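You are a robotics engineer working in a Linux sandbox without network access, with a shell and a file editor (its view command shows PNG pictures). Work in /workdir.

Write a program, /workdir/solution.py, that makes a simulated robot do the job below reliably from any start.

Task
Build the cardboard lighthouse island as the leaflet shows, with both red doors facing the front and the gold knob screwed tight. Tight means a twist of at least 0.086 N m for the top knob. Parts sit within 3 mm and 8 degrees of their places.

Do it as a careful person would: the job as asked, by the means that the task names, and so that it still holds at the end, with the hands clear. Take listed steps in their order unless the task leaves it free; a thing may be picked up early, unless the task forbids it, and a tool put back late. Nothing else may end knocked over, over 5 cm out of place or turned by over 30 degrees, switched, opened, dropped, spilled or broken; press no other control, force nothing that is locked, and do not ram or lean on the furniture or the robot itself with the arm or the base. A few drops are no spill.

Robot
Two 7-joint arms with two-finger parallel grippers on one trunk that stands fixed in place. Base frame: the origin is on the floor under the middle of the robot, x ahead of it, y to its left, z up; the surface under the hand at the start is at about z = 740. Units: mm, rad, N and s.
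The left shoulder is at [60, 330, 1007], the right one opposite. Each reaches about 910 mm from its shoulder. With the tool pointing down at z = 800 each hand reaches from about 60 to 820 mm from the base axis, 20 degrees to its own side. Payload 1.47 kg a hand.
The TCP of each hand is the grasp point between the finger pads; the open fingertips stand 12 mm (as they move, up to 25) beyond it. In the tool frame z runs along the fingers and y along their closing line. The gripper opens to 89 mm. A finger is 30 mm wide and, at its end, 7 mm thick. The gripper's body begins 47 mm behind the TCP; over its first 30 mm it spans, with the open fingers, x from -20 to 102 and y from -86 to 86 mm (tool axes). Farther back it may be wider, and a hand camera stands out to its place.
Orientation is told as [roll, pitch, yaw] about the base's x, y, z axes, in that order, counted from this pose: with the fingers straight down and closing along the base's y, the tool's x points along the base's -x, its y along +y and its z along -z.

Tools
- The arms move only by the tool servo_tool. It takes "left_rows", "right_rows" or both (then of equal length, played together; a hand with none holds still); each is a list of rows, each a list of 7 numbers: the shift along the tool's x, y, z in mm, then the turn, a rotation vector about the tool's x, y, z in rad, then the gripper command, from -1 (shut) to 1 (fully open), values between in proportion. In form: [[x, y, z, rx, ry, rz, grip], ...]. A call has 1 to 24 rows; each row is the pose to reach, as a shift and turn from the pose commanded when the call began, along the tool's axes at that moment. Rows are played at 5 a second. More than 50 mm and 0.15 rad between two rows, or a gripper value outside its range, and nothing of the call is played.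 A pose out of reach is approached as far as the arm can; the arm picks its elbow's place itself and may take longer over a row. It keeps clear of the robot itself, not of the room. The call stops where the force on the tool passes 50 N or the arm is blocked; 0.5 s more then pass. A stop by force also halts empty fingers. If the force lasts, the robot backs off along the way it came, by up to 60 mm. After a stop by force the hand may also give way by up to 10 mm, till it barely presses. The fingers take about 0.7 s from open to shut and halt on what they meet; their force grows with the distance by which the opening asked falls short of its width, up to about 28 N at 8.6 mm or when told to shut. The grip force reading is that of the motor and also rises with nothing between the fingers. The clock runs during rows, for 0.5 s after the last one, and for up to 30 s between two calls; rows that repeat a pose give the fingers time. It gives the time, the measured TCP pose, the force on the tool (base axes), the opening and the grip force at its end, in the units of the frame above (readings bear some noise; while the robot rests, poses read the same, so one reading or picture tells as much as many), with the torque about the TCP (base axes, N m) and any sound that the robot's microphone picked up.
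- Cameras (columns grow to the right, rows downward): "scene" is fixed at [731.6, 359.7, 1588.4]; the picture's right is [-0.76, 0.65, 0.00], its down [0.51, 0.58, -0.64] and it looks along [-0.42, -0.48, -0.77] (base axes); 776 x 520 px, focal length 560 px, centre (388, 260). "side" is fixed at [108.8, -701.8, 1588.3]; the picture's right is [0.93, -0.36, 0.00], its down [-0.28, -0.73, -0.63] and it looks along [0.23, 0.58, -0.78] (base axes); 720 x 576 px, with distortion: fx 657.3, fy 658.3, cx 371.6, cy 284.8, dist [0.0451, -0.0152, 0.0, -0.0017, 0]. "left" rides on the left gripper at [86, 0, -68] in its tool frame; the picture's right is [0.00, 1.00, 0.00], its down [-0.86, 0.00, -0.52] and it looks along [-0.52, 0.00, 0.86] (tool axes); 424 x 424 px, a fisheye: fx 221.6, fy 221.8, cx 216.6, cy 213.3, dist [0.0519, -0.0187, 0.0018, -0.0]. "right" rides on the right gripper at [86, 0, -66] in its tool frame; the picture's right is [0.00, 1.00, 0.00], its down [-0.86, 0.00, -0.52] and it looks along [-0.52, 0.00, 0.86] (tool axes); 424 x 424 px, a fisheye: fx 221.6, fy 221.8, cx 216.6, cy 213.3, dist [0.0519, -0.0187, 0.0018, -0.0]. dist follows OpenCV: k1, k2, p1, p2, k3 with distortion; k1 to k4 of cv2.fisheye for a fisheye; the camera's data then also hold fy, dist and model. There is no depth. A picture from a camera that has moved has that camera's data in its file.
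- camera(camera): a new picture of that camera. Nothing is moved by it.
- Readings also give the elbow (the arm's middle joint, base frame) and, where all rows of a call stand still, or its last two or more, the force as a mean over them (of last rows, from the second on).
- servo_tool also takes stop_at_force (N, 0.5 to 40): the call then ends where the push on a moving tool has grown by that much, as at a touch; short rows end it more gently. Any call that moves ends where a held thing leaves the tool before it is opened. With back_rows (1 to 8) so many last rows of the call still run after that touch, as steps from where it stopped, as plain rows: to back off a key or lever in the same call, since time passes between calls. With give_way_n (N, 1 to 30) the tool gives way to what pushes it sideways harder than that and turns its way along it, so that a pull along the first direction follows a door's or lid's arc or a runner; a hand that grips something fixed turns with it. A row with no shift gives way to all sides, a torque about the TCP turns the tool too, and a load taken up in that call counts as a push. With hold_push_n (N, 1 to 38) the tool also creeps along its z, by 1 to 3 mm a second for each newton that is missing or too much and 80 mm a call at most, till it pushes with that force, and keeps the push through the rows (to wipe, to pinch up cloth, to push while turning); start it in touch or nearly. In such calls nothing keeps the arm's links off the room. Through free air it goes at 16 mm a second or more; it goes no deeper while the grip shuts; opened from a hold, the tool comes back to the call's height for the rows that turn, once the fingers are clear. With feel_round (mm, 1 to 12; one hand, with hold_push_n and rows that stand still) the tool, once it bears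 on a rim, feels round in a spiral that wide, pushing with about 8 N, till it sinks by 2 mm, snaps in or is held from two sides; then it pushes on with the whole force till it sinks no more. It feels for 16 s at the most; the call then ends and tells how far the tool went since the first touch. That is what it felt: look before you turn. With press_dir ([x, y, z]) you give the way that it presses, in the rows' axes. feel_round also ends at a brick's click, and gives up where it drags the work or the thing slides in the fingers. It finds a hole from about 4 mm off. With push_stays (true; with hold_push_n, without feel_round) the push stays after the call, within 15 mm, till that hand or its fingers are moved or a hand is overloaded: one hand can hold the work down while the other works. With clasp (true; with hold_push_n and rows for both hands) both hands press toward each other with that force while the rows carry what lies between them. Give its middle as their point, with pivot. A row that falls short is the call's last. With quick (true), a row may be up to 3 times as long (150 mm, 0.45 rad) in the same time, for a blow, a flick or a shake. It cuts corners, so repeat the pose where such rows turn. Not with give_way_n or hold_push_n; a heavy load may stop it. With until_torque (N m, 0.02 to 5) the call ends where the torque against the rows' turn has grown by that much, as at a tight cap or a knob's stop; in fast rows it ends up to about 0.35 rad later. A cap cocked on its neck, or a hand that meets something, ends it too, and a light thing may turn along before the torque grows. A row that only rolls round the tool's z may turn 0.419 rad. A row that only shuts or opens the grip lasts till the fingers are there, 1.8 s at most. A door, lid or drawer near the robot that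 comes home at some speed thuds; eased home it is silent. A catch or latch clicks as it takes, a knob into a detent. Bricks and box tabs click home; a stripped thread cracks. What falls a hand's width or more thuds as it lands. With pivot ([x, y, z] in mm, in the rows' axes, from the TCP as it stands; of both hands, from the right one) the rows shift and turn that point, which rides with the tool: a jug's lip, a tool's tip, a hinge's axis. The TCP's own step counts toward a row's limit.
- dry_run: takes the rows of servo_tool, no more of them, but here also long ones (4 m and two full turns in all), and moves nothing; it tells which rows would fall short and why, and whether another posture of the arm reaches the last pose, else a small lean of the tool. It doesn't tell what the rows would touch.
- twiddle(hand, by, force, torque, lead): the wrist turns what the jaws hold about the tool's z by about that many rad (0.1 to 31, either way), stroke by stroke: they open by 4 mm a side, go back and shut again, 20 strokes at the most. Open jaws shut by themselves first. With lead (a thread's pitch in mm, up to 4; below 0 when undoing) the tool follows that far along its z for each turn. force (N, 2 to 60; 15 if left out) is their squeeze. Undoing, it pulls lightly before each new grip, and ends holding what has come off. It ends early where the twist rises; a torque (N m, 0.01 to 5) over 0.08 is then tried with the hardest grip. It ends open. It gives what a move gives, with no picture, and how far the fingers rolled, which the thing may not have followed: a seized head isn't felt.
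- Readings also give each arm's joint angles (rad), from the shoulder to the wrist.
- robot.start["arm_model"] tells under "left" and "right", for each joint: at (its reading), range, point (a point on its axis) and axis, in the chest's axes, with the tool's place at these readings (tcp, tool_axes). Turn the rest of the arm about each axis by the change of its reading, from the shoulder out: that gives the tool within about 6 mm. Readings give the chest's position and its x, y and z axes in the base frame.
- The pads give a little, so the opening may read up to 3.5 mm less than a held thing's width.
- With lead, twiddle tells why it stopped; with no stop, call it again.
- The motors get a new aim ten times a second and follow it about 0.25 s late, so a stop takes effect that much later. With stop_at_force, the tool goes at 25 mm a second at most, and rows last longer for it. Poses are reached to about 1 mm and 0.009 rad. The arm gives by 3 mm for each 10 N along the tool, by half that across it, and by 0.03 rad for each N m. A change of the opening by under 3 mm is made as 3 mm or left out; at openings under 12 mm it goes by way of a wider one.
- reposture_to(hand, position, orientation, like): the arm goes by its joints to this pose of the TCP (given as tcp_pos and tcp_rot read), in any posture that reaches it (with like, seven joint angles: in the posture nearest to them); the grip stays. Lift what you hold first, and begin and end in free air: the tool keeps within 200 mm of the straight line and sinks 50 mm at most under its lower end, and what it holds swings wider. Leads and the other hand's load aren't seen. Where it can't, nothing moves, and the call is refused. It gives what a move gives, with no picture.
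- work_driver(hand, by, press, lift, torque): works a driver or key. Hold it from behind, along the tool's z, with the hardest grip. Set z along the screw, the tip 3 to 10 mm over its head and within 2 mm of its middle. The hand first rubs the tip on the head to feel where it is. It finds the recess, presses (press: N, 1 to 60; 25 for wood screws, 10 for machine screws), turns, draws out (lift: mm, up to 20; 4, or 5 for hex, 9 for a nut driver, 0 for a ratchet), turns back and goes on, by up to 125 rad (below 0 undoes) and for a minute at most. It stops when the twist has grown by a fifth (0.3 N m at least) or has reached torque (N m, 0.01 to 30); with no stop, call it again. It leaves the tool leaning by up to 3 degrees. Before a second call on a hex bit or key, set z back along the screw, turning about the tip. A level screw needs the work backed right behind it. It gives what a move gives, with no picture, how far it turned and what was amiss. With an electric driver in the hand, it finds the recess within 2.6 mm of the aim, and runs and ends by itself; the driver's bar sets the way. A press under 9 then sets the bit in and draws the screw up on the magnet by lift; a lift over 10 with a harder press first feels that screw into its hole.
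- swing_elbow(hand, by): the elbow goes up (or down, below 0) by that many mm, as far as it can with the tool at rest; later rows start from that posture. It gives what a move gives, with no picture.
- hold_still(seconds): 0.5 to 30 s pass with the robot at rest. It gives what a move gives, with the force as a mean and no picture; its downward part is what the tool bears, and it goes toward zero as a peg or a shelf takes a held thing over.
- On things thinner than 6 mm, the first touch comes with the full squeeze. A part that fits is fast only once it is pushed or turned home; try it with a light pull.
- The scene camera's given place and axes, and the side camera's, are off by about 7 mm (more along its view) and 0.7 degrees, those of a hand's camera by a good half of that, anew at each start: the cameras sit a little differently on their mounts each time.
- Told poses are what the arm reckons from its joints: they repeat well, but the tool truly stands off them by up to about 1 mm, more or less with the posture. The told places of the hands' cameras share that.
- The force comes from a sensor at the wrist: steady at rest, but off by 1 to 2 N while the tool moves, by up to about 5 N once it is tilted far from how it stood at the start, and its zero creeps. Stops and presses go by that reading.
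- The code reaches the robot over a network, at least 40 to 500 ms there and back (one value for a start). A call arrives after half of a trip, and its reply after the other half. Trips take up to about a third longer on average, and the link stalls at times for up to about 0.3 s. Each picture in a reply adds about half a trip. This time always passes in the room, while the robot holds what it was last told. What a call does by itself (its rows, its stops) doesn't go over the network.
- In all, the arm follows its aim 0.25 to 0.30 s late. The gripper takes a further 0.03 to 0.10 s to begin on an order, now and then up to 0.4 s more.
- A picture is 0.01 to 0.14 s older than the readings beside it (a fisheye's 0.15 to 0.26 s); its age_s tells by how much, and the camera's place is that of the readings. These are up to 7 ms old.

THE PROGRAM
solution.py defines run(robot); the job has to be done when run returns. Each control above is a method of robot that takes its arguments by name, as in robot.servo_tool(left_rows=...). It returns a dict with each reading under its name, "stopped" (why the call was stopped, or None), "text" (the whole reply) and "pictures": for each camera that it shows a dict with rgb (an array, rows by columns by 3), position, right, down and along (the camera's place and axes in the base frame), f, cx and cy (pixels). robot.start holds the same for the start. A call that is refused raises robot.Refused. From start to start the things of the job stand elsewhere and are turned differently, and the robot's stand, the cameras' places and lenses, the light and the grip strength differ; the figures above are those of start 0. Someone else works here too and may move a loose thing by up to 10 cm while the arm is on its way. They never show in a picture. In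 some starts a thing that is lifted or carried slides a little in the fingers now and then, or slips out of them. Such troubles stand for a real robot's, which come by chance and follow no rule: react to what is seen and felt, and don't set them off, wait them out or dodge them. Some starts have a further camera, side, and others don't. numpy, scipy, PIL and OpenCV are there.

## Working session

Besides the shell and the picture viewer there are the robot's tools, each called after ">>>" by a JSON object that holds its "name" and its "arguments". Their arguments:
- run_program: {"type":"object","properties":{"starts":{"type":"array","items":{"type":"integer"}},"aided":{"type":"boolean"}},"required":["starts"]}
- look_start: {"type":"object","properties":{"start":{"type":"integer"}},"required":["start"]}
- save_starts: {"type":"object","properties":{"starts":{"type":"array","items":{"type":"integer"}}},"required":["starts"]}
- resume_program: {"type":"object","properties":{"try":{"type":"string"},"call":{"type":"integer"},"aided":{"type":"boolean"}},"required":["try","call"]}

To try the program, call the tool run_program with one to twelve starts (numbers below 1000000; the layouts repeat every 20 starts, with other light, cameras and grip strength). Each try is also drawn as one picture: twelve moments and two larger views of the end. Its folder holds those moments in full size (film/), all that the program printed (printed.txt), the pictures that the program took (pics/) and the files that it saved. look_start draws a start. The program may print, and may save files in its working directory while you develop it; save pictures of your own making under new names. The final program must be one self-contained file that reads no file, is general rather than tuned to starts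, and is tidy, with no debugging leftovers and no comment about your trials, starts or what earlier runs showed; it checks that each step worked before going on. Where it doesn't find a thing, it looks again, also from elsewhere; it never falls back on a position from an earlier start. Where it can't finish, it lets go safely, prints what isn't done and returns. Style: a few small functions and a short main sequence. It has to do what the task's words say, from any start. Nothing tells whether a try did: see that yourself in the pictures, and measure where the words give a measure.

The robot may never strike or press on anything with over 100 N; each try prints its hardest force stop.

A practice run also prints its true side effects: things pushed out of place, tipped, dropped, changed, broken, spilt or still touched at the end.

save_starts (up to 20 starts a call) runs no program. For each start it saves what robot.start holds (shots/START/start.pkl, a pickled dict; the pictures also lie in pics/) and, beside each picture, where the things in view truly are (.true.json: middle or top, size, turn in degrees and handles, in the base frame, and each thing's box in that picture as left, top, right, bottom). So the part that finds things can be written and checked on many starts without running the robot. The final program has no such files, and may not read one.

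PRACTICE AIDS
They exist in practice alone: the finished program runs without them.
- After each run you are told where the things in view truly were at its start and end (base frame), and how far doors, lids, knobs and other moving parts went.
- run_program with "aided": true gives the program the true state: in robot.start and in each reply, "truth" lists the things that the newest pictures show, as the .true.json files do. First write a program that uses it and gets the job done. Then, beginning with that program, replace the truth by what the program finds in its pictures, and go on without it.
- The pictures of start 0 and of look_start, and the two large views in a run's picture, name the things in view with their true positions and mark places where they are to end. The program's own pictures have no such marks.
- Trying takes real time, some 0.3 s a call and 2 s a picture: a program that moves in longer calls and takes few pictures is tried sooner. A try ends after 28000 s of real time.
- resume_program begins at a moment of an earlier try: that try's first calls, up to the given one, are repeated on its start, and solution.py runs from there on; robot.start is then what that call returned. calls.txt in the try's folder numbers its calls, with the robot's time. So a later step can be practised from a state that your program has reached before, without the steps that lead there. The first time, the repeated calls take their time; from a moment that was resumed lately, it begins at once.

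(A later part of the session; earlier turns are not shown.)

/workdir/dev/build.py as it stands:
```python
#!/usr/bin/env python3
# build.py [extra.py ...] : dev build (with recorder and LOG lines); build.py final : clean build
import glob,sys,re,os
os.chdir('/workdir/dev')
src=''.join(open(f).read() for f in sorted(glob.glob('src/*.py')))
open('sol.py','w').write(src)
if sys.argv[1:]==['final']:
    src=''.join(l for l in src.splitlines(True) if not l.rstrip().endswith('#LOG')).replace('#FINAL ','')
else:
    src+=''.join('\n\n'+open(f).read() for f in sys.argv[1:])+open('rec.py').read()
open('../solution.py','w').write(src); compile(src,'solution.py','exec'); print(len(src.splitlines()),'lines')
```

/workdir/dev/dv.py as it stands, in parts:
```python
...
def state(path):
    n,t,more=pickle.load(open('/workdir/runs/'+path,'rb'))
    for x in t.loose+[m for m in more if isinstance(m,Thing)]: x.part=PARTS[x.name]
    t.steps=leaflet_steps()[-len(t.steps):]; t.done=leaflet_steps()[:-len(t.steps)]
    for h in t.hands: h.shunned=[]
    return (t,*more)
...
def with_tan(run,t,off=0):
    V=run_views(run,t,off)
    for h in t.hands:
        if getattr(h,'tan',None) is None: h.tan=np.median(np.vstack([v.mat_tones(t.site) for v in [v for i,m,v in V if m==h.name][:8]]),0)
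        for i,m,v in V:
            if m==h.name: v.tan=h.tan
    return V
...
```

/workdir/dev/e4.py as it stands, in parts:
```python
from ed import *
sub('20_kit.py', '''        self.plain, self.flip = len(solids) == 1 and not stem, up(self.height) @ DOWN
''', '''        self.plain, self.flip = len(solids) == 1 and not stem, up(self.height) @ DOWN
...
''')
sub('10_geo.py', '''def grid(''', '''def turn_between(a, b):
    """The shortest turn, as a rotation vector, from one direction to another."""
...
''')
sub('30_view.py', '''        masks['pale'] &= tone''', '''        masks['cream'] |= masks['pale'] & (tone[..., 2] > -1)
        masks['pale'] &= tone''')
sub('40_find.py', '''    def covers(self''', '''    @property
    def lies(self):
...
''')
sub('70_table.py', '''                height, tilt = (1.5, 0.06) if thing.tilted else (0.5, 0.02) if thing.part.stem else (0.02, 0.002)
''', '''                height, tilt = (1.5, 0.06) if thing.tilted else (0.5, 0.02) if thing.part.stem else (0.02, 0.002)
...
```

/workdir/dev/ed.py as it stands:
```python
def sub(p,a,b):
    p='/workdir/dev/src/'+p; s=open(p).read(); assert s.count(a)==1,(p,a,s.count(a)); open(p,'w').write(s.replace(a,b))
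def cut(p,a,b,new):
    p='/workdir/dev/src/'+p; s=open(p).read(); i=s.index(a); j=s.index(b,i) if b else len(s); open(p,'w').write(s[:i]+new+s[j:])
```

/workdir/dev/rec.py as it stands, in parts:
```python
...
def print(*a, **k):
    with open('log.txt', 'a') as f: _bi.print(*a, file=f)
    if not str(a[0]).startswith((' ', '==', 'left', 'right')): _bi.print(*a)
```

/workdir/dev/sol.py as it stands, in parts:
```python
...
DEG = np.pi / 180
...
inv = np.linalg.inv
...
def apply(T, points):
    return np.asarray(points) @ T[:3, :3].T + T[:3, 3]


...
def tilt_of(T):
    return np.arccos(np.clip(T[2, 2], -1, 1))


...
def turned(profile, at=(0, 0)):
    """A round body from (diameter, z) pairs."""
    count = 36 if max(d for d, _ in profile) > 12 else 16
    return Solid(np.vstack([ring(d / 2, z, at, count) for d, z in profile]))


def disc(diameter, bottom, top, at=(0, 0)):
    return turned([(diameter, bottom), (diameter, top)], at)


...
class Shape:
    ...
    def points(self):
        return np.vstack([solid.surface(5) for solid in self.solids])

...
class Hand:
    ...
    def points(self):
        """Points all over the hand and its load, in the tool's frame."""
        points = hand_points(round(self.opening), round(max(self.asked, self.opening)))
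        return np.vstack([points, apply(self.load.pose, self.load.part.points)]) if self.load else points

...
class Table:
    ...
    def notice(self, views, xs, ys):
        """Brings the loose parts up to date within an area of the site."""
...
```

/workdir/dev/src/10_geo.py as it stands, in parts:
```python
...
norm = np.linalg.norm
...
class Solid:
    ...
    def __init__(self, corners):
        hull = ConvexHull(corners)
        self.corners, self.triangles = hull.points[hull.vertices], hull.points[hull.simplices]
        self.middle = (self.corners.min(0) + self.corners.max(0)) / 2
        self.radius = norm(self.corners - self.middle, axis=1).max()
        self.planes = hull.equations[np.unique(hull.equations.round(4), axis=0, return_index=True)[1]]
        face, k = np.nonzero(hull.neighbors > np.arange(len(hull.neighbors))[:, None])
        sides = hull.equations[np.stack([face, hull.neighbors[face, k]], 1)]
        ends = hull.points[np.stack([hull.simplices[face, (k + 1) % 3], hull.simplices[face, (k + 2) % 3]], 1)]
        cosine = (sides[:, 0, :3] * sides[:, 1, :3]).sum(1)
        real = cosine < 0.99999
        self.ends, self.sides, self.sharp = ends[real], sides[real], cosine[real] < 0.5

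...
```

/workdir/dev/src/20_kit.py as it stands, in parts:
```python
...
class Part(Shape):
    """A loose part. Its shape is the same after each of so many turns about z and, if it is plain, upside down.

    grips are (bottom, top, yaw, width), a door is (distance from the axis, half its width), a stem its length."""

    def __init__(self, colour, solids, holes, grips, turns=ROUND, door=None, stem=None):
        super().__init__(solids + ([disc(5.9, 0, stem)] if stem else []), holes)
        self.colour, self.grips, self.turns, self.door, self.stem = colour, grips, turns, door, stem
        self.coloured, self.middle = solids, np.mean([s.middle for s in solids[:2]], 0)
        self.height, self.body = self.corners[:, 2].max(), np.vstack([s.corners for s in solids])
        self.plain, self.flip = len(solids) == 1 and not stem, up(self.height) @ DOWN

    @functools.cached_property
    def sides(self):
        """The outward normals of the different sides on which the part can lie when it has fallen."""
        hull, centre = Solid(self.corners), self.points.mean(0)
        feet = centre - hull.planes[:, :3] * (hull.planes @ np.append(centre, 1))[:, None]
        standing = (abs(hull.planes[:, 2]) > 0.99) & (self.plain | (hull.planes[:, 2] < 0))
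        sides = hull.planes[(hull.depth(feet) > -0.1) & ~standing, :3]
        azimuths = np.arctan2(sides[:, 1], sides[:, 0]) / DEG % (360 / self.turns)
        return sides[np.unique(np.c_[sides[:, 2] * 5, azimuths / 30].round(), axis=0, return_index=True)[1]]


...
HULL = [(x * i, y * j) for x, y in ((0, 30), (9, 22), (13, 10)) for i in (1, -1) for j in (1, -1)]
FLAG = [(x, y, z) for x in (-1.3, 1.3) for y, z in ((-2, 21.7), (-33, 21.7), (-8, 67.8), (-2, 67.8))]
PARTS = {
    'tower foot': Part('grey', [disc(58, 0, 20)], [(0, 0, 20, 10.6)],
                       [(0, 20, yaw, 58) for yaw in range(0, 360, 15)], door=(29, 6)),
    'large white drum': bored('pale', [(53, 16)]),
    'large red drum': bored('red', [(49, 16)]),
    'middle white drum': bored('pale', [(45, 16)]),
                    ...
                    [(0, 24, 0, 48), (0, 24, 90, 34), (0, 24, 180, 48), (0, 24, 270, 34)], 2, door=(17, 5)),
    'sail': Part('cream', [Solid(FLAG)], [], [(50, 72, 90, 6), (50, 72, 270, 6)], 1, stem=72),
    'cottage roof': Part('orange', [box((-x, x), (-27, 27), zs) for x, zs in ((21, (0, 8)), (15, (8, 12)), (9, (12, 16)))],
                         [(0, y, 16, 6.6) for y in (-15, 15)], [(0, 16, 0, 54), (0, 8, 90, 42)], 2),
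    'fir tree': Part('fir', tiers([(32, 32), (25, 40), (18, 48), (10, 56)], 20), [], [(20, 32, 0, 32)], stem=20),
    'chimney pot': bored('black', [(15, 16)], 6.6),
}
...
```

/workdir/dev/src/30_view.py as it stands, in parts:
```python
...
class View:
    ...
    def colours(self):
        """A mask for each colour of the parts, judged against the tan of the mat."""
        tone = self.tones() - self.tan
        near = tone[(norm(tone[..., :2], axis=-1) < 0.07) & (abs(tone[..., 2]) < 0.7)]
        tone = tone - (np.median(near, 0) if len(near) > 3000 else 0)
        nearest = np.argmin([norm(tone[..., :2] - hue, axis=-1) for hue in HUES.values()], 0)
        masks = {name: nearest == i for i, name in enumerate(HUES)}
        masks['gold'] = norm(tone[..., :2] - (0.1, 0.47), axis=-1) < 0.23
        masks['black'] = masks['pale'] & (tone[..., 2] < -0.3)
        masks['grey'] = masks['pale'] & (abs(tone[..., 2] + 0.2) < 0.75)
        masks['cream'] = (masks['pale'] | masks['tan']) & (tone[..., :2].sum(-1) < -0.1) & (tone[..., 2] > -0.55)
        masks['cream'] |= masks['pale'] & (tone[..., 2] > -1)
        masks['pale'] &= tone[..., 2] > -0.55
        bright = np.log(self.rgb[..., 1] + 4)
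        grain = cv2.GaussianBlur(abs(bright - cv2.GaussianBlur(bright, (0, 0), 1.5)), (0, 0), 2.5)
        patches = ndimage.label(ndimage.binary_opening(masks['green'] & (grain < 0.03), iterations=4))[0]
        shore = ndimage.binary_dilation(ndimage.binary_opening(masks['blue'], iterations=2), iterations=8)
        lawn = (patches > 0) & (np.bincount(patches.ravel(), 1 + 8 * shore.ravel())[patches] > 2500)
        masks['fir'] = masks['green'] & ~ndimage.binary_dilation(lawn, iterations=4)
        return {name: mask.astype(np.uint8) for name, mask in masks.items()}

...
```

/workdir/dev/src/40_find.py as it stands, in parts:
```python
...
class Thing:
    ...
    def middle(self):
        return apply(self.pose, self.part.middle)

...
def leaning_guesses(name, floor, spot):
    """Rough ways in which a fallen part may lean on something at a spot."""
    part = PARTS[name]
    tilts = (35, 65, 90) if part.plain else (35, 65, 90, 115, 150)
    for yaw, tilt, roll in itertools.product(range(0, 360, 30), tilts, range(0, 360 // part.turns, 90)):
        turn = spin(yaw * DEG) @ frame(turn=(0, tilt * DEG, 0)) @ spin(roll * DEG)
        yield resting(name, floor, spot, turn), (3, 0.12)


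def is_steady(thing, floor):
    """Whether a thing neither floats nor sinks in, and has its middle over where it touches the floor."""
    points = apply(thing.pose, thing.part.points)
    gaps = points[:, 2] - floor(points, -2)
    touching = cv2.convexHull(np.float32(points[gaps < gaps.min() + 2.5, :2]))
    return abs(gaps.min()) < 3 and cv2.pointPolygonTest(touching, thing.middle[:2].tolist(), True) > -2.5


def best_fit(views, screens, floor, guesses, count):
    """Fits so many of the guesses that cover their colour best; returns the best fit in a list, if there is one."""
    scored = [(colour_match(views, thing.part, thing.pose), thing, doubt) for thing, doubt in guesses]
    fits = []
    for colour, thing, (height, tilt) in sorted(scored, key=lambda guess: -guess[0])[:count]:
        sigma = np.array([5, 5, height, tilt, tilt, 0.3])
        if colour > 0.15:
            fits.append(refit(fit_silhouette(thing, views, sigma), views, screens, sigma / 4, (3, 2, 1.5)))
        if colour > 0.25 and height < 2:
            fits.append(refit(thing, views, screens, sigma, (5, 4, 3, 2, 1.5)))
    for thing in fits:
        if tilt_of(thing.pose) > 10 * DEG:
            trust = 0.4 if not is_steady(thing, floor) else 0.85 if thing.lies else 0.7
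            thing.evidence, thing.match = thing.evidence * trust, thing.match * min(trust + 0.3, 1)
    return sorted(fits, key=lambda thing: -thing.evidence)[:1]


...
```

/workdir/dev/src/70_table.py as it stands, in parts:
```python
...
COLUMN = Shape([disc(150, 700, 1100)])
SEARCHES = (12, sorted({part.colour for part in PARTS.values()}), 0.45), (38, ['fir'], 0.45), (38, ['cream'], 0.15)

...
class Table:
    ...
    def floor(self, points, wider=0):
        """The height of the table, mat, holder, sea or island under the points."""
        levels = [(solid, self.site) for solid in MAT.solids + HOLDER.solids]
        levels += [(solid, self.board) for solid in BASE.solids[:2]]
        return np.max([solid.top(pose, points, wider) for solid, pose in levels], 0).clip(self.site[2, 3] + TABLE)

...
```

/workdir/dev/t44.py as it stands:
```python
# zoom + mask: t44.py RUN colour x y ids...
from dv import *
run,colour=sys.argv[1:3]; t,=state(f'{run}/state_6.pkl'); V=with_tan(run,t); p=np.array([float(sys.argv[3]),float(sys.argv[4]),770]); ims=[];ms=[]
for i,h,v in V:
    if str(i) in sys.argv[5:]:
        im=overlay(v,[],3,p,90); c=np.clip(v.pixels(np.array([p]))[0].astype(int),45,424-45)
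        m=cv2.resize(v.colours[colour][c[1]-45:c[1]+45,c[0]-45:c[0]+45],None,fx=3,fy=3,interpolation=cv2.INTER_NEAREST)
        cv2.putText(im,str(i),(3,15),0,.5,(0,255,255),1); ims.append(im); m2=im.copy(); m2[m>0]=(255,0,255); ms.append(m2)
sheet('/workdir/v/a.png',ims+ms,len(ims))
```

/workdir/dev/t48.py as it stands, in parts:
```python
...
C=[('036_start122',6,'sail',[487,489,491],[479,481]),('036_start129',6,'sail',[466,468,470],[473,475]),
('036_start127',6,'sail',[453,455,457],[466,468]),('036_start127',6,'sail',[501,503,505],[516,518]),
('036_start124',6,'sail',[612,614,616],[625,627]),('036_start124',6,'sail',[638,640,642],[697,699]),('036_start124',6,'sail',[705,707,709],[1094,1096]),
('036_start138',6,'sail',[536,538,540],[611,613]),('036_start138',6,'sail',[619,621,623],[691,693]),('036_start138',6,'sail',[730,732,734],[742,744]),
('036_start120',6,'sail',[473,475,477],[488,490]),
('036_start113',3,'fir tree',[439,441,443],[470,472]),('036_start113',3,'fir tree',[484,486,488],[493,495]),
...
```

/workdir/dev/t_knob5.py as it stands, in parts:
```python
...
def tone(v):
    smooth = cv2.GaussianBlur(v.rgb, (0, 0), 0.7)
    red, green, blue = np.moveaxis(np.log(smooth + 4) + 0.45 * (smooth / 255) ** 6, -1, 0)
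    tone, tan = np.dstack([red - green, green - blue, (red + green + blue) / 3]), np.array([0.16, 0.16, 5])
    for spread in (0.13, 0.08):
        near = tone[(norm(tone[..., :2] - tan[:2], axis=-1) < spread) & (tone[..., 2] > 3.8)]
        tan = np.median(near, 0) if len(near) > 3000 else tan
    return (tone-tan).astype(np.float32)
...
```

```bash
cd /workdir/dev; cp -r src src_036b; python3 - <<'E'
from ed import *
sub('20_kit.py',"a door is (distance from the axis, half its width), a stem its length.","a door is (distance from the axis, half its width), a stem a solid.")
sub('20_kit.py',"solids + ([disc(5.9, 0, stem)] if stem else [])","solids + ([stem] if stem else [])")
sub('20_kit.py',"""FLAG = [(x, y, z) for x in (-1.3, 1.3) for y, z in ((-2, 21.7), (-33, 21.7), (-8, 67.8), (-2, 67.8))]
""","""FLAG = [(x, y, z) for x in (-1.7, 1.7) for y, z in ((-2, 24), (-32, 24), (-7, 68.5), (-2, 68.5))]
MAST = turned([(2, 0), (4.9, 1.3), (5.9, 3), (5.9, 69), (4.9, 70.7), (2, 72)])
""")
sub('20_kit.py',"1, stem=72)","1, stem=MAST)")
sub('20_kit.py',"""[], [(20, 32, 0, 32)], stem=20),""","""[], [(20, 32, 0, 32)],
                     stem=disc(5.9, 0, 20)),""")
E
python3 build.py; python3 - <<'E'
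from dv import *
for n in 'sail','fir tree': print(PARTS[n].sides, np.degrees(np.arccos(-PARTS[n].sides[:,2])))
E
(python3 t48.py a 0 1 2 3 4 5 & python3 t48.py b 6 7 8 9 10; wait) | sort -n
```

```text
1900 lines
[[-0.   -0.61 -0.79]
 [ 0.2   0.98  0.  ]
 [-1.   -0.04 -0.  ]
 [ 1.   -0.04 -0.  ]
 [ 0.   -0.87  0.49]] [ 37.76  90.    90.    90.   119.33]
[[-0.91 -0.08  0.4 ]
 [-0.    0.    1.  ]] [113.59 180.  ]
0 start122 sail |  | 0.38 [ 480.4 -282.8  751. ] t119 lies [14s]
1 start129 sail |  | 0.48 [ 420.3 -322.9  750.8] t119 lies [22s]
2 start127 sail | 0.37 [ 557.9 -343.7  762.3] t58 UNSTEADY | 0.64 [ 558.9 -347.3  751.2] t90 lies [43s]
3 start127 sail | 0.67 [ 546.5 -376.2  751.2] t90 lies | 0.67 [ 546.4 -376.2  751.2] t90 lies [17s]
4 start124 sail | 0.65 [ 515.8 -123.9  771.5] t90 lies | 0.66 [ 516.3 -123.7  771.5] t90 lies [19s]
5 start124 sail |  |  [11s]
6 start124 sail |  |  [14s]
7 start138 sail | 0.27 [ 470.7 -230.2  751.1] t90 lies | 0.40 [ 467.8 -230.1  763.3] t92 steady [32s]
8 start138 sail |  |  [27s]
9 start138 sail | 0.59 [ 463.6 -231.9  751.1] t90 lies | 0.56 [ 462.9 -232.1  751.1] t90 lies [30s]
10 start120 sail | 0.63 [ 323.3 -384.3  751.1] t90 lies | 0.60 [ 323.4 -384.   751.1] t90 lies [19s]
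```

```bash
cd /workdir/dev; python3 - <<'E'
import cv2,numpy as np
a=cv2.imread('/workdir/v/a.png'); b=cv2.imread('/workdir/v/b.png'); print(a.shape,b.shape)
cv2.imwrite('/workdir/v/c.png',np.vstack([a[:600],a[1500:],b[:900]]))
E
```

```text
(1800, 1200, 3) (1500, 1200, 3)
```

View /workdir/v/c.png

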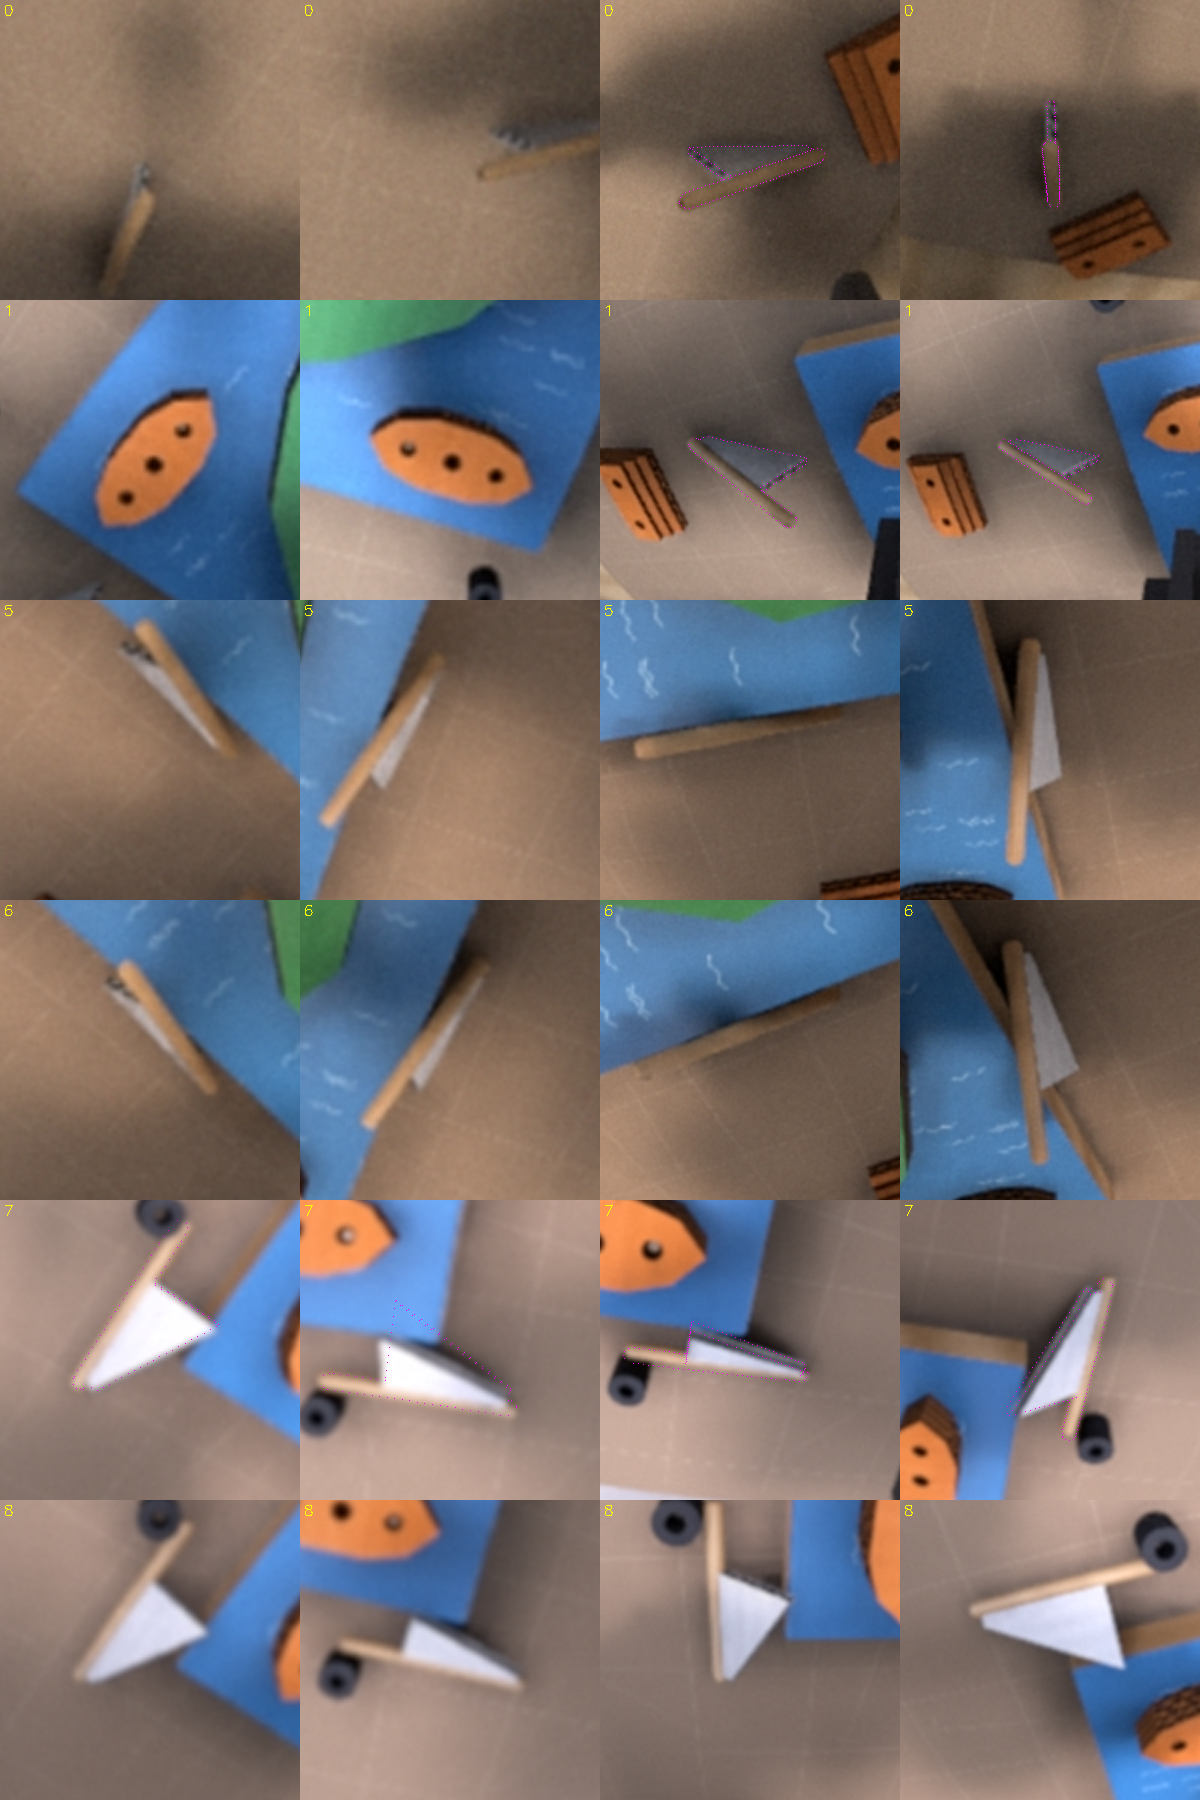

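```bash
cd /workdir/dev; python3 - <<'E'
from ed import *
cut('40_find.py',"    gaps = points[:, 2] - floor(points, -2)\n","\n\ndef best_fit","""    gap = (points[:, 2] - floor(points, -2)).min()
    touching = cv2.convexHull(np.float32(points[points[:, 2] - floor(points, 2) < gap + 2.5, :2]))
    return abs(gap) < 3 and cv2.pointPolygonTest(touching, thing.middle[:2].tolist(), True) > -2.5
""")
sub('40_find.py',"range(0, 360 // part.turns, 90)):\n        turn","range(0, 360 // part.turns, 45)):\n        turn")
sub('70_table.py',"""SEARCHES = (12, sorted({part.colour for part in PARTS.values()}), 0.45), (38, ['fir'], 0.45), (38, ['cream'], 0.15)""",
"""COLOURS = sorted({part.colour for part in PARTS.values()} - {'cream'})
SEARCHES = (12, COLOURS, 0.45), (38, ['fir'], 0.45), (12, ['cream'], 0.15), (38, ['cream'], 0.15)""")
E
python3 build.py; (python3 t48.py a 0 1 2 3 4 5 & python3 t48.py b 6 7 8 9 10; wait) | sort -n
```

```text
1901 lines
0 start122 sail |  | 0.38 [ 480.4 -282.8  751. ] t119 lies [23s]
1 start129 sail | 0.38 [ 420.9 -322.6  750.8] t119 lies | 0.48 [ 420.3 -322.9  750.8] t119 lies [27s]
2 start127 sail | 0.38 [ 549.8 -339.8  751.2] t90 lies | 0.65 [ 559.  -347.2  751.2] t90 lies [44s]
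3 start127 sail | 0.67 [ 546.5 -376.2  751.2] t90 lies | 0.67 [ 546.4 -376.2  751.2] t90 lies [17s]
4 start124 sail | 0.28 [ 522.1 -113.7  772.6] t89 steady | 0.67 [ 516.3 -123.7  771.5] t90 lies [60s]
5 start124 sail | 0.35 [ 524.8 -139.7  751.4] t118 steady | 0.31 [ 523.  -140.1  751.8] t117 steady [21s]
6 start124 sail | 0.35 [ 524.6 -140.3  751.8] t116 steady |  [26s]
7 start138 sail | 0.56 [ 466.8 -229.5  762.7] t90 steady | 0.53 [ 466.  -230.   762.1] t91 steady [29s]
8 start138 sail | 0.55 [ 466.6 -229.7  762.8] t90 steady | 0.57 [ 466.9 -229.6  763.1] t91 steady [17s]
9 start138 sail | 0.59 [ 463.6 -231.9  751.1] t90 lies | 0.56 [ 462.9 -232.1  751.1] t90 lies [36s]
10 start120 sail | 0.63 [ 323.3 -384.3  751.1] t90 lies | 0.60 [ 323.4 -384.   751.1] t90 lies [25s]
```

```bash
cd /workdir/dev; cat > t53.py <<'E'
# spots and fits of a case: t53.py case set
from dv import *
import sol
cv2.setNumThreads(1); sol.print=lambda *a,**k:None
exec(open('t48.py').read().split("exec(open('more48")[0].split("sol.print=lambda *a,**k:None")[1]); exec(open('more48.py').read())
_id=sol.identify
def idf(views,screens,floor,spot,names,lost):
    t0=time.time(); r=_id(views,screens,floor,spot,names,lost)
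    if name in names: print(' spot',spot.round(),f'{time.time()-t0:.0f}s',' | '.join(f"{x.match:.2f} e{x.evidence:.0f} {x.middle.round()} t{tilt_of(x.pose)/DEG:.0f}{'L' if x.lies else ''}" for x in r))
    return r
sol.identify=idf
for a in sys.argv[1:]:
    c,s=map(int,a.split(':')); run,k,name,*sets=C[c]; t,=state(f'{run}/state_{k}.pkl'); V=with_tan(run,t); t.loose=[x for x in t.loose if x.name!=name]
    vs=[v for i,m,v in V if i in sets[s]]; r=170 if len(vs)>2 else 90; p=np.r_[vs[0].tool[:2,3],770]; print(a,p)
    t.notice(vs,*np.add.outer(apply(inv(t.site),p)[:2],(-r,r)))
E
python3 t53.py 4:0 0:0 > /tmp/o1 & python3 t53.py 2:0 6:1; wait; cat /tmp/o1
```

```text
2:0 [ 515.21 -206.06  770.  ]
 spot [427. -82. 768.] 0s 
 spot [429. -47. 778.] 2s 0.09 e-1 [425. -43. 771.] t90L | 0.09 e-0 [425. -42. 771.] t90L | 0.07 e-5 [430. -42. 779.] t0 | 0.08 e-2 [429. -45. 770.] t91 | 0.15 e1 [424. -50. 770.] t125
 spot [ 429. -123.  776.] 2s 0.11 e-1 [ 427. -122.  771.] t119L | 0.00 e0 [ 431. -122.  771.] t90L | 0.10 e-11 [ 429. -124.  779.] t2 | 0.06 e-0 [ 432. -120.  781.] t21 | 0.11 e2 [ 431. -122.  773.] t65
 spot [ 432. -153.  780.] 2s 0.09 e-4 [ 427. -155.  771.] t119L | 0.09 e-4 [ 427. -155.  771.] t119L | 0.03 e-1 [ 433. -150.  783.] t155 | 0.09 e-4 [ 430. -150.  770.] t81
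 spot [ 455. -178.  766.] 0s 
 spot [ 559. -335.  761.] 5s 0.23 e11 [ 558. -334.  779.] t4 | 0.08 e-3 [ 549. -334.  751.] t90L | 0.38 e18 [ 550. -340.  751.] t90L | 0.15 e-2 [ 549. -331.  779.] t4 | 0.17 e0 [ 557. -335.  788.] t31 | 0.39 e17 [ 550. -340.  750.] t94 | 0.19 e-0 [ 556. -335.  779.] t3
 spot [ 592. -175.  768.] 0s 
 spot [ 609. -160.  761.] 0s 
 spot [ 362. -373.  787.] 2s 0.06 e-17 [ 363. -377.  801.] t0 | 0.09 e-3 [ 365. -373.  792.] t27 | 0.09 e-3 [ 367. -376.  795.] t23 | 0.06 e-17 [ 364. -376.  801.] t1
 spot [ 443. -163.  807.] 1s 0.07 e-7 [ 441. -156.  768.] t87 | 0.00 e-0 [ 442. -152.  787.] t32
 spot [ 560. -323.  787.] 5s 0.16 e-6 [ 561. -321.  779.] t4 | 0.21 e-1 [ 557. -324.  751.] t90L | 0.32 e14 [ 551. -338.  751.] t90L | 0.16 e-10 [ 555. -323.  779.] t4 | 0.23 e1 [ 557. -324.  752.] t91 | 0.32 e14 [ 556. -323.  776.] t35 | 0.15 e-13 [ 555. -323.  779.] t4
6:1 [ 524.71 -140.63  770.  ]
 spot [ 441. -111.  781.] 1s 0.06 e-7 [ 439. -106.  770.] t90L | 0.11 e1 [ 443. -116.  779.] t59 | 0.26 e8 [ 441. -115.  780.] t122
 spot [ 517. -138.  761.] 0s 
 spot [ 590. -191.  761.] 0s 
 spot [ 536. -145.  787.] 3s 0.04 e-17 [ 539. -146.  796.] t10 | 0.07 e-40 [ 539. -149.  776.] t38L | 0.07 e-10 [ 533. -145.  771.] t90L | 0.08 e-35 [ 538. -148.  801.] t2 | 0.12 e-6 [ 534. -148.  766.] t96 | 0.11 e-5 [ 528. -146.  768.] t55 | 0.05 e-45 [ 537. -150.  795.] t1
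4:0 [ 516.54 -123.52  770.  ]
 spot [ 427. -107.  776.] 2s 0.08 e-6 [ 423. -108.  771.] t119L | 0.00 e-0 [ 428. -105.  769.] t90L | 0.09 e-5 [ 425. -101.  769.] t117 | 0.00 e0 [428. -96. 769.] t90
 spot [427. -84. 774.] 2s 0.11 e-3 [424. -81. 771.] t119L | 0.02 e0 [429. -79. 771.] t90L | 0.07 e-13 [426. -79. 779.] t1 | 0.11 e-1 [424. -82. 771.] t120 | 0.00 e0 [428. -82. 769.] t90 | 0.05 e-17 [426. -80. 779.] t1
 spot [427. -57. 775.] 2s 0.10 e-3 [425. -53. 771.] t119L | 0.00 e-0 [430. -57. 771.] t90L | 0.11 e-2 [425. -55. 771.] t121 | 0.00 e0 [429. -55. 768.] t88
 spot [429. -26. 776.] 3s 0.11 e-3 [426. -24. 771.] t119L | 0.11 e-2 [426. -25. 771.] t119L | 0.08 e-12 [428. -28. 779.] t2 | 0.07 e-3 [430. -27. 770.] t118 | 0.15 e1 [431. -28. 773.] t81
 spot [428.   3. 768.] 0s 
 spot [ 462. -129.  766.] 0s 
 spot [ 515. -116.  781.] 6s 0.15 e-17 [ 509. -117.  799.] t1 | 0.09 e-14 [ 518. -110.  771.] t90L | 0.21 e13 [ 515. -105.  771.] t90L | 0.09 e-9 [ 518. -109.  817.] t22 | 0.19 e0 [ 522. -113.  772.] t83 | 0.22 e5 [ 522. -113.  774.] t79 | 0.14 e-22 [ 517. -110.  799.] t2
 spot [ 530. -235.  761.] 2s 0.07 e-32 [ 528. -235.  779.] t3 | 0.05 e-21 [ 532. -245.  769.] t90L | 0.05 e-14 [ 533. -249.  751.] t119L | 0.05 e-11 [ 531. -237.  771.] t63 | 0.05 e-10 [ 531. -239.  764.] t151
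 spot [ 586. -193.  761.] 2s 0.02 e-17 [ 588. -191.  796.] t16 | 0.04 e-26 [ 587. -193.  776.] t38L | 0.02 e-24 [ 587. -193.  769.] t90L | 0.03 e-11 [ 589. -192.  795.] t14 | 0.02 e-12 [ 586. -192.  779.] t34 | 0.04 e-10 [ 587. -192.  781.] t32 | 0.02 e-13 [ 586. -192.  797.] t16
 spot [ 605. -116.  766.] 0s 
 spot [604. -88. 774.] 2s 0.11 e-0 [606. -91. 771.] t119L | 0.11 e-0 [606. -89. 771.] t119L | 0.11 e-10 [605. -89. 780.] t2 | 0.10 e-6 [605. -84. 770.] t117 | 0.10 e-6 [605. -85. 772.] t120
 spot [605. -33. 775.] 0s 
 spot [607.  37. 779.] 0s 
 spot [ 456. -119.  807.] 0s 
 spot [ 518. -111.  807.] 6s 0.09 e-21 [ 519. -110.  799.] t4 | 0.26 e-5 [ 522. -113.  771.] t90L | 0.15 e0 [ 511. -102.  771.] t90L | 0.08 e-25 [ 518. -115.  799.] t1 | 0.24 e-5 [ 522. -114.  773.] t106 | 0.28 e2 [ 522. -114.  773.] t89 | 0.14 e-21 [ 517. -110.  799.] t1
 spot [ 541. -213.  787.] 2s 0.05 e-38 [ 542. -214.  795.] t0 | 0.06 e-30 [ 537. -212.  776.] t38L | 0.07 e-25 [ 536. -212.  776.] t38L | 0.04 e-38 [ 538. -214.  795.] t0 | 0.06 e-9 [ 539. -217.  772.] t63 | 0.06 e-9 [ 539. -217.  771.] t62 | 0.04 e-39 [ 538. -214.  795.] t1
 spot [ 592. -172.  787.] 2s 0.02 e-13 [ 590. -174.  798.] t19 | 0.03 e-24 [ 598. -172.  751.] t119L | 0.03 e-22 [ 597. -173.  751.] t119L | 0.03 e-35 [ 598. -174.  780.] t0 | 0.02 e-11 [ 593. -172.  763.] t147 | 0.06 e-8 [ 590. -172.  797.] t148
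0:0 [ 469.41 -243.63  770.  ]
 spot [404. -76. 761.] 3s 0.08 e-12 [403. -81. 779.] t1 | 0.13 e-9 [403. -75. 768.] t90L | 0.12 e-9 [403. -74. 768.] t90L | 0.08 e-12 [405. -76. 779.] t0 | 0.11 e-1 [406. -78. 770.] t110 | 0.17 e4 [405. -83. 771.] t115 | 0.07 e-14 [406. -82. 779.] t0
 spot [ 429. -103.  774.] 3s 0.08 e-13 [430. -98. 815.] t1 | 0.13 e-0 [427. -98. 771.] t119L | 0.13 e-0 [427. -97. 771.] t119L | 0.12 e-5 [427. -95. 779.] t1 | 0.06 e-0 [ 431. -101.  783.] t150 | 0.09 e-3 [430. -98. 770.] t75
 spot [ 477. -267.  761.] 2s 0.14 e0 [ 478. -265.  751.] t119L | 0.13 e-16 [ 476. -267.  751.] t119L | 0.09 e-8 [ 476. -266.  749.] t107 | 0.12 e-2 [ 478. -271.  751.] t126
 spot [ 615. -105.  761.] 0s 
 spot [419. -93. 787.] 2s 0.10 e-7 [421. -94. 795.] t1 | 0.07 e-3 [417. -93. 771.] t90L | 0.11 e0 [407. -88. 771.] t90L | 0.10 e-8 [419. -95. 795.] t1 | 0.14 e0 [420. -87. 757.] t118 | 0.11 e1 [418. -88. 777.] t52
 spot [ 486. -264.  787.] 2s 0.06 e-33 [ 485. -266.  795.] t0 | 0.09 e-4 [ 483. -261.  770.] t63 | 0.07 e-8 [ 482. -268.  764.] t151
```

```bash
cd /workdir/dev; python3 - <<'E'
from ed import *
sub('10_geo.py',"""        self.middle = (self.corners.min(0) + self.corners.max(0)) / 2
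        self.radius""","""        areas = norm(np.cross(*np.diff(self.triangles, axis=1).swapaxes(0, 1)), axis=1)
        self.middle = np.average(self.triangles.mean(1), 0, areas)
        self.radius""")
sub('30_view.py',"""        masks['cream'] = (masks['pale'] | masks['tan']) & (tone[..., :2].sum(-1) < -0.1) & (tone[..., 2] > -0.55)
        masks['cream'] |= masks['pale'] & (tone[..., 2] > -1)
""","""        cool = masks['tan'] & (tone[..., :2].sum(-1) < -0.1) & (tone[..., 2] > -0.55)
        masks['cream'] = ndimage.binary_opening(cool | masks['pale'] & (tone[..., 2] > -1))
""")
E
python3 build.py; python3 -c "
from dv import *
for n,p in PARTS.items(): print(n,p.middle,end='; ')"; python3 t44.py 036_start122 cream 480 -275 487 489 491; cp ../v/a.png ../v/b.png;  python3 t44.py 036_start124 cream 520 -130 612 614 616 697 699 1094 1096; python3 t53.py 4:0 0:0 > /tmp/o1 & python3 t53.py 2:0 6:1; wait; cat /tmp/o1
```

```text
1902 lines
tower foot [-0. -0. 10.]; large white drum [-0. -0.  8.]; large red drum [ 0. -0.  8.]; middle white drum [-0.  0.  8.]; middle red drum [0. 0. 8.]; small white drum [-0.  0.  8.]; small red drum [-0.  0.  8.]; gallery disc [-0.  0.  6.]; lantern drum [ 0.  0. 10.]; tower roof [0. 0. 7.]; gold knob [ 0.   -0.   12.29]; buoy [-0. -0. 11.]; boat [-0.  0.  8.]; cottage [ 0.  0. 12.]; sail [  0.   -12.27  41.18]; cottage roof [0. 0. 7.]; fir tree [-0.  0. 31.]; chimney pot [ 0. -0.  8.]; 2:0 [ 515.21 -206.06  770.  ]
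 spot [427. -40. 774.] 1s 0.09 e-1 [425. -42. 778.] t119L | 0.09 e-1 [425. -42. 778.] t119L | 0.11 e-2 [427. -43. 777.] t118 | 0.06 e0 [429. -45. 770.] t145
 spot [ 429. -139.  774.] 2s 0.10 e-2 [ 427. -140.  778.] t119L | 0.11 e-1 [ 427. -137.  778.] t119L | 0.00 e-0 [ 432. -134.  773.] t147 | 0.07 e0 [ 431. -126.  773.] t86
 spot [ 456. -178.  766.] 0s 
 spot [ 560. -334.  761.] 5s 0.32 e15 [ 563. -326.  774.] t3 | 0.38 e18 [ 557. -341.  751.] t90L | 0.59 e57 [ 557. -340.  751.] t90L | 0.33 e16 [ 563. -326.  774.] t4 | 0.38 e27 [ 555. -339.  758.] t86 | 0.43 e26 [ 557. -340.  752.] t89 | 0.29 e10 [ 564. -327.  774.] t1
 spot [ 592. -175.  768.] 0s 
 spot [ 361. -375.  787.] 2s 0.05 e-15 [ 360. -376.  790.] t0 | 0.05 e-6 [ 365. -374.  787.] t30 | 0.08 e-4 [ 368. -375.  788.] t27 | 0.08 e-15 [ 362. -377.  796.] t0
 spot [ 438. -154.  807.] 1s 0.00 e-0 [ 439. -155.  783.] t32
 spot [ 560. -323.  787.] 5s 0.21 e7 [ 559. -319.  790.] t2 | 0.19 e-5 [ 559. -329.  775.] t38L | 0.29 e9 [ 558. -337.  751.] t90L | 0.32 e14 [ 563. -326.  774.] t5 | 0.32 e13 [ 562. -326.  776.] t35 | 0.29 e15 [ 555. -337.  762.] t67 | 0.35 e27 [ 563. -326.  774.] t4
6:1 [ 524.71 -140.63  770.  ]
 spot [ 441. -111.  781.] 1s 0.15 e4 [ 442. -112.  778.] t59 | 0.08 e1 [ 444. -118.  778.] t98
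 spot [ 517. -138.  761.] 0s 
 spot [ 536. -145.  787.] 3s 0.06 e-44 [ 539. -149.  790.] t1 | 0.07 e-35 [ 540. -145.  775.] t38L | 0.04 e-15 [ 540. -147.  771.] t90L | 0.08 e-40 [ 540. -145.  774.] t3 | 0.07 e-22 [ 531. -145.  774.] t69 | 0.11 e-5 [ 534. -140.  780.] t160 | 0.09 e-30 [ 529. -146.  774.] t0
4:0 [ 516.54 -123.52  770.  ]
 spot [ 427. -107.  776.] 3s 0.10 e-4 [424. -99. 778.] t119L | 0.10 e-5 [ 424. -101.  778.] t119L | 0.05 e-15 [424. -97. 774.] t0 | 0.10 e-5 [ 426. -105.  771.] t113 | 0.09 e2 [428. -99. 775.] t92
 spot [425. -84. 768.] 0s 
 spot [427. -57. 775.] 2s 0.11 e-2 [425. -61. 778.] t119L | 0.11 e-3 [425. -62. 778.] t119L | 0.06 e-14 [426. -61. 774.] t1 | 0.09 e-4 [425. -61. 776.] t120 | 0.08 e-1 [429. -61. 770.] t145 | 0.08 e-12 [427. -65. 774.] t2
 spot [429. -26. 776.] 2s 0.11 e-2 [426. -26. 778.] t119L | 0.10 e-3 [426. -27. 778.] t119L | 0.07 e-14 [428. -28. 774.] t1 | 0.10 e-3 [426. -24. 777.] t119 | 0.15 e-1 [430. -24. 769.] t84 | 0.07 e-13 [427. -25. 774.] t1
 spot [428.   3. 768.] 0s 
 spot [ 462. -129.  766.] 0s 
 spot [ 512. -116.  781.] 7s 0.17 e-5 [ 512. -114.  794.] t6 | 0.66 e115 [ 516. -117.  772.] t90L | 0.66 e115 [ 516. -117.  772.] t90L | 0.17 e-7 [ 517. -115.  794.] t6 | 0.54 e68 [ 516. -117.  773.] t96 | 0.67 e99 [ 516. -117.  773.] t89 | 0.17 e-7 [ 517. -115.  794.] t6
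 spot [ 529. -258.  761.] 0s 0.06 e-21 [ 532. -260.  764.] t90L | 0.06 e-20 [ 534. -260.  764.] t90L
 spot [ 534. -228.  761.] 2s 0.07 e-30 [ 535. -228.  796.] t2 | 0.08 e-20 [ 532. -227.  775.] t38L | 0.08 e-20 [ 532. -227.  775.] t38L | 0.09 e-28 [ 535. -229.  774.] t1 | 0.06 e-21 [ 537. -229.  777.] t35 | 0.04 e-13 [ 537. -228.  776.] t33 | 0.09 e-28 [ 535. -229.  775.] t1
 spot [ 605. -116.  766.] 0s 
 spot [604. -88. 774.] 1s 0.10 e-0 [606. -87. 778.] t119L | 0.10 e-0 [606. -84. 778.] t119L | 0.11 e-3 [605. -92. 779.] t121 | 0.10 e-5 [605. -92. 779.] t122
 spot [606. -41. 772.] 0s 
 spot [608.  28. 775.] 0s 
 spot [ 519. -118.  807.] 7s 0.14 e-9 [ 519. -116.  795.] t4 | 0.28 e13 [ 519. -118.  772.] t90L | 0.66 e115 [ 516. -117.  772.] t90L | 0.16 e-4 [ 520. -117.  794.] t6 | 0.16 e-4 [ 517. -119.  780.] t112 | 0.67 e100 [ 516. -117.  773.] t90 | 0.16 e-7 [ 517. -119.  794.] t4
 spot [ 538. -216.  787.] 2s 0.05 e-36 [ 538. -218.  774.] t1 | 0.06 e-27 [ 536. -213.  775.] t38L | 0.05 e-32 [ 537. -213.  775.] t38L | 0.05 e-40 [ 537. -214.  796.] t1 | 0.06 e-20 [ 539. -216.  776.] t38 | 0.04 e-10 [ 537. -215.  775.] t66 | 0.06 e-42 [ 538. -218.  790.] t1
 spot [ 593. -176.  787.] 2s 0.04 e-10 [ 592. -176.  804.] t23 | 0.02 e-13 [ 592. -174.  786.] t90L | 0.02 e-13 [ 592. -174.  786.] t90L | 0.05 e-12 [ 594. -171.  786.] t26 | 0.06 e-6 [ 595. -173.  777.] t158 | 0.02 e-36 [ 595. -170.  790.] t0
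0:0 [ 469.41 -243.63  770.  ]
 spot [414. -82. 761.] 1s 0.11 e-0 [411. -76. 771.] t90L | 0.11 e0 [411. -79. 771.] t90L | 0.16 e1 [409. -86. 772.] t116 | 0.20 e4 [404. -93. 777.] t52
 spot [ 429. -103.  774.] 4s 0.10 e-14 [ 427. -101.  794.] t1 | 0.12 e-1 [ 427. -103.  778.] t119L | 0.12 e-1 [ 427. -103.  778.] t119L | 0.14 e-4 [ 427. -100.  774.] t1 | 0.15 e4 [ 426. -101.  777.] t122 | 0.18 e4 [ 426. -100.  765.] t94 | 0.13 e-4 [ 427. -100.  774.] t1
 spot [ 477. -267.  761.] 3s 0.14 e-0 [ 478. -264.  758.] t119L | 0.13 e-16 [ 477. -269.  758.] t119L | 0.10 e-2 [ 477. -267.  757.] t108 | 0.13 e1 [ 478. -270.  754.] t120
 spot [ 615. -105.  761.] 0s 
 spot [419. -93. 787.] 3s 0.09 e-3 [420. -90. 770.] t90L | 0.17 e4 [421. -93. 775.] t38L | 0.10 e-1 [421. -93. 770.] t88 | 0.18 e4 [422. -94. 777.] t36
 spot [ 486. -264.  787.] 2s 0.08 e-18 [ 487. -264.  775.] t38L | 0.07 e-31 [ 485. -264.  790.] t0 | 0.08 e-7 [ 482. -263.  775.] t45 | 0.09 e-6 [ 479. -267.  771.] t71 | 0.07 e-34 [ 484. -265.  774.] t1
```

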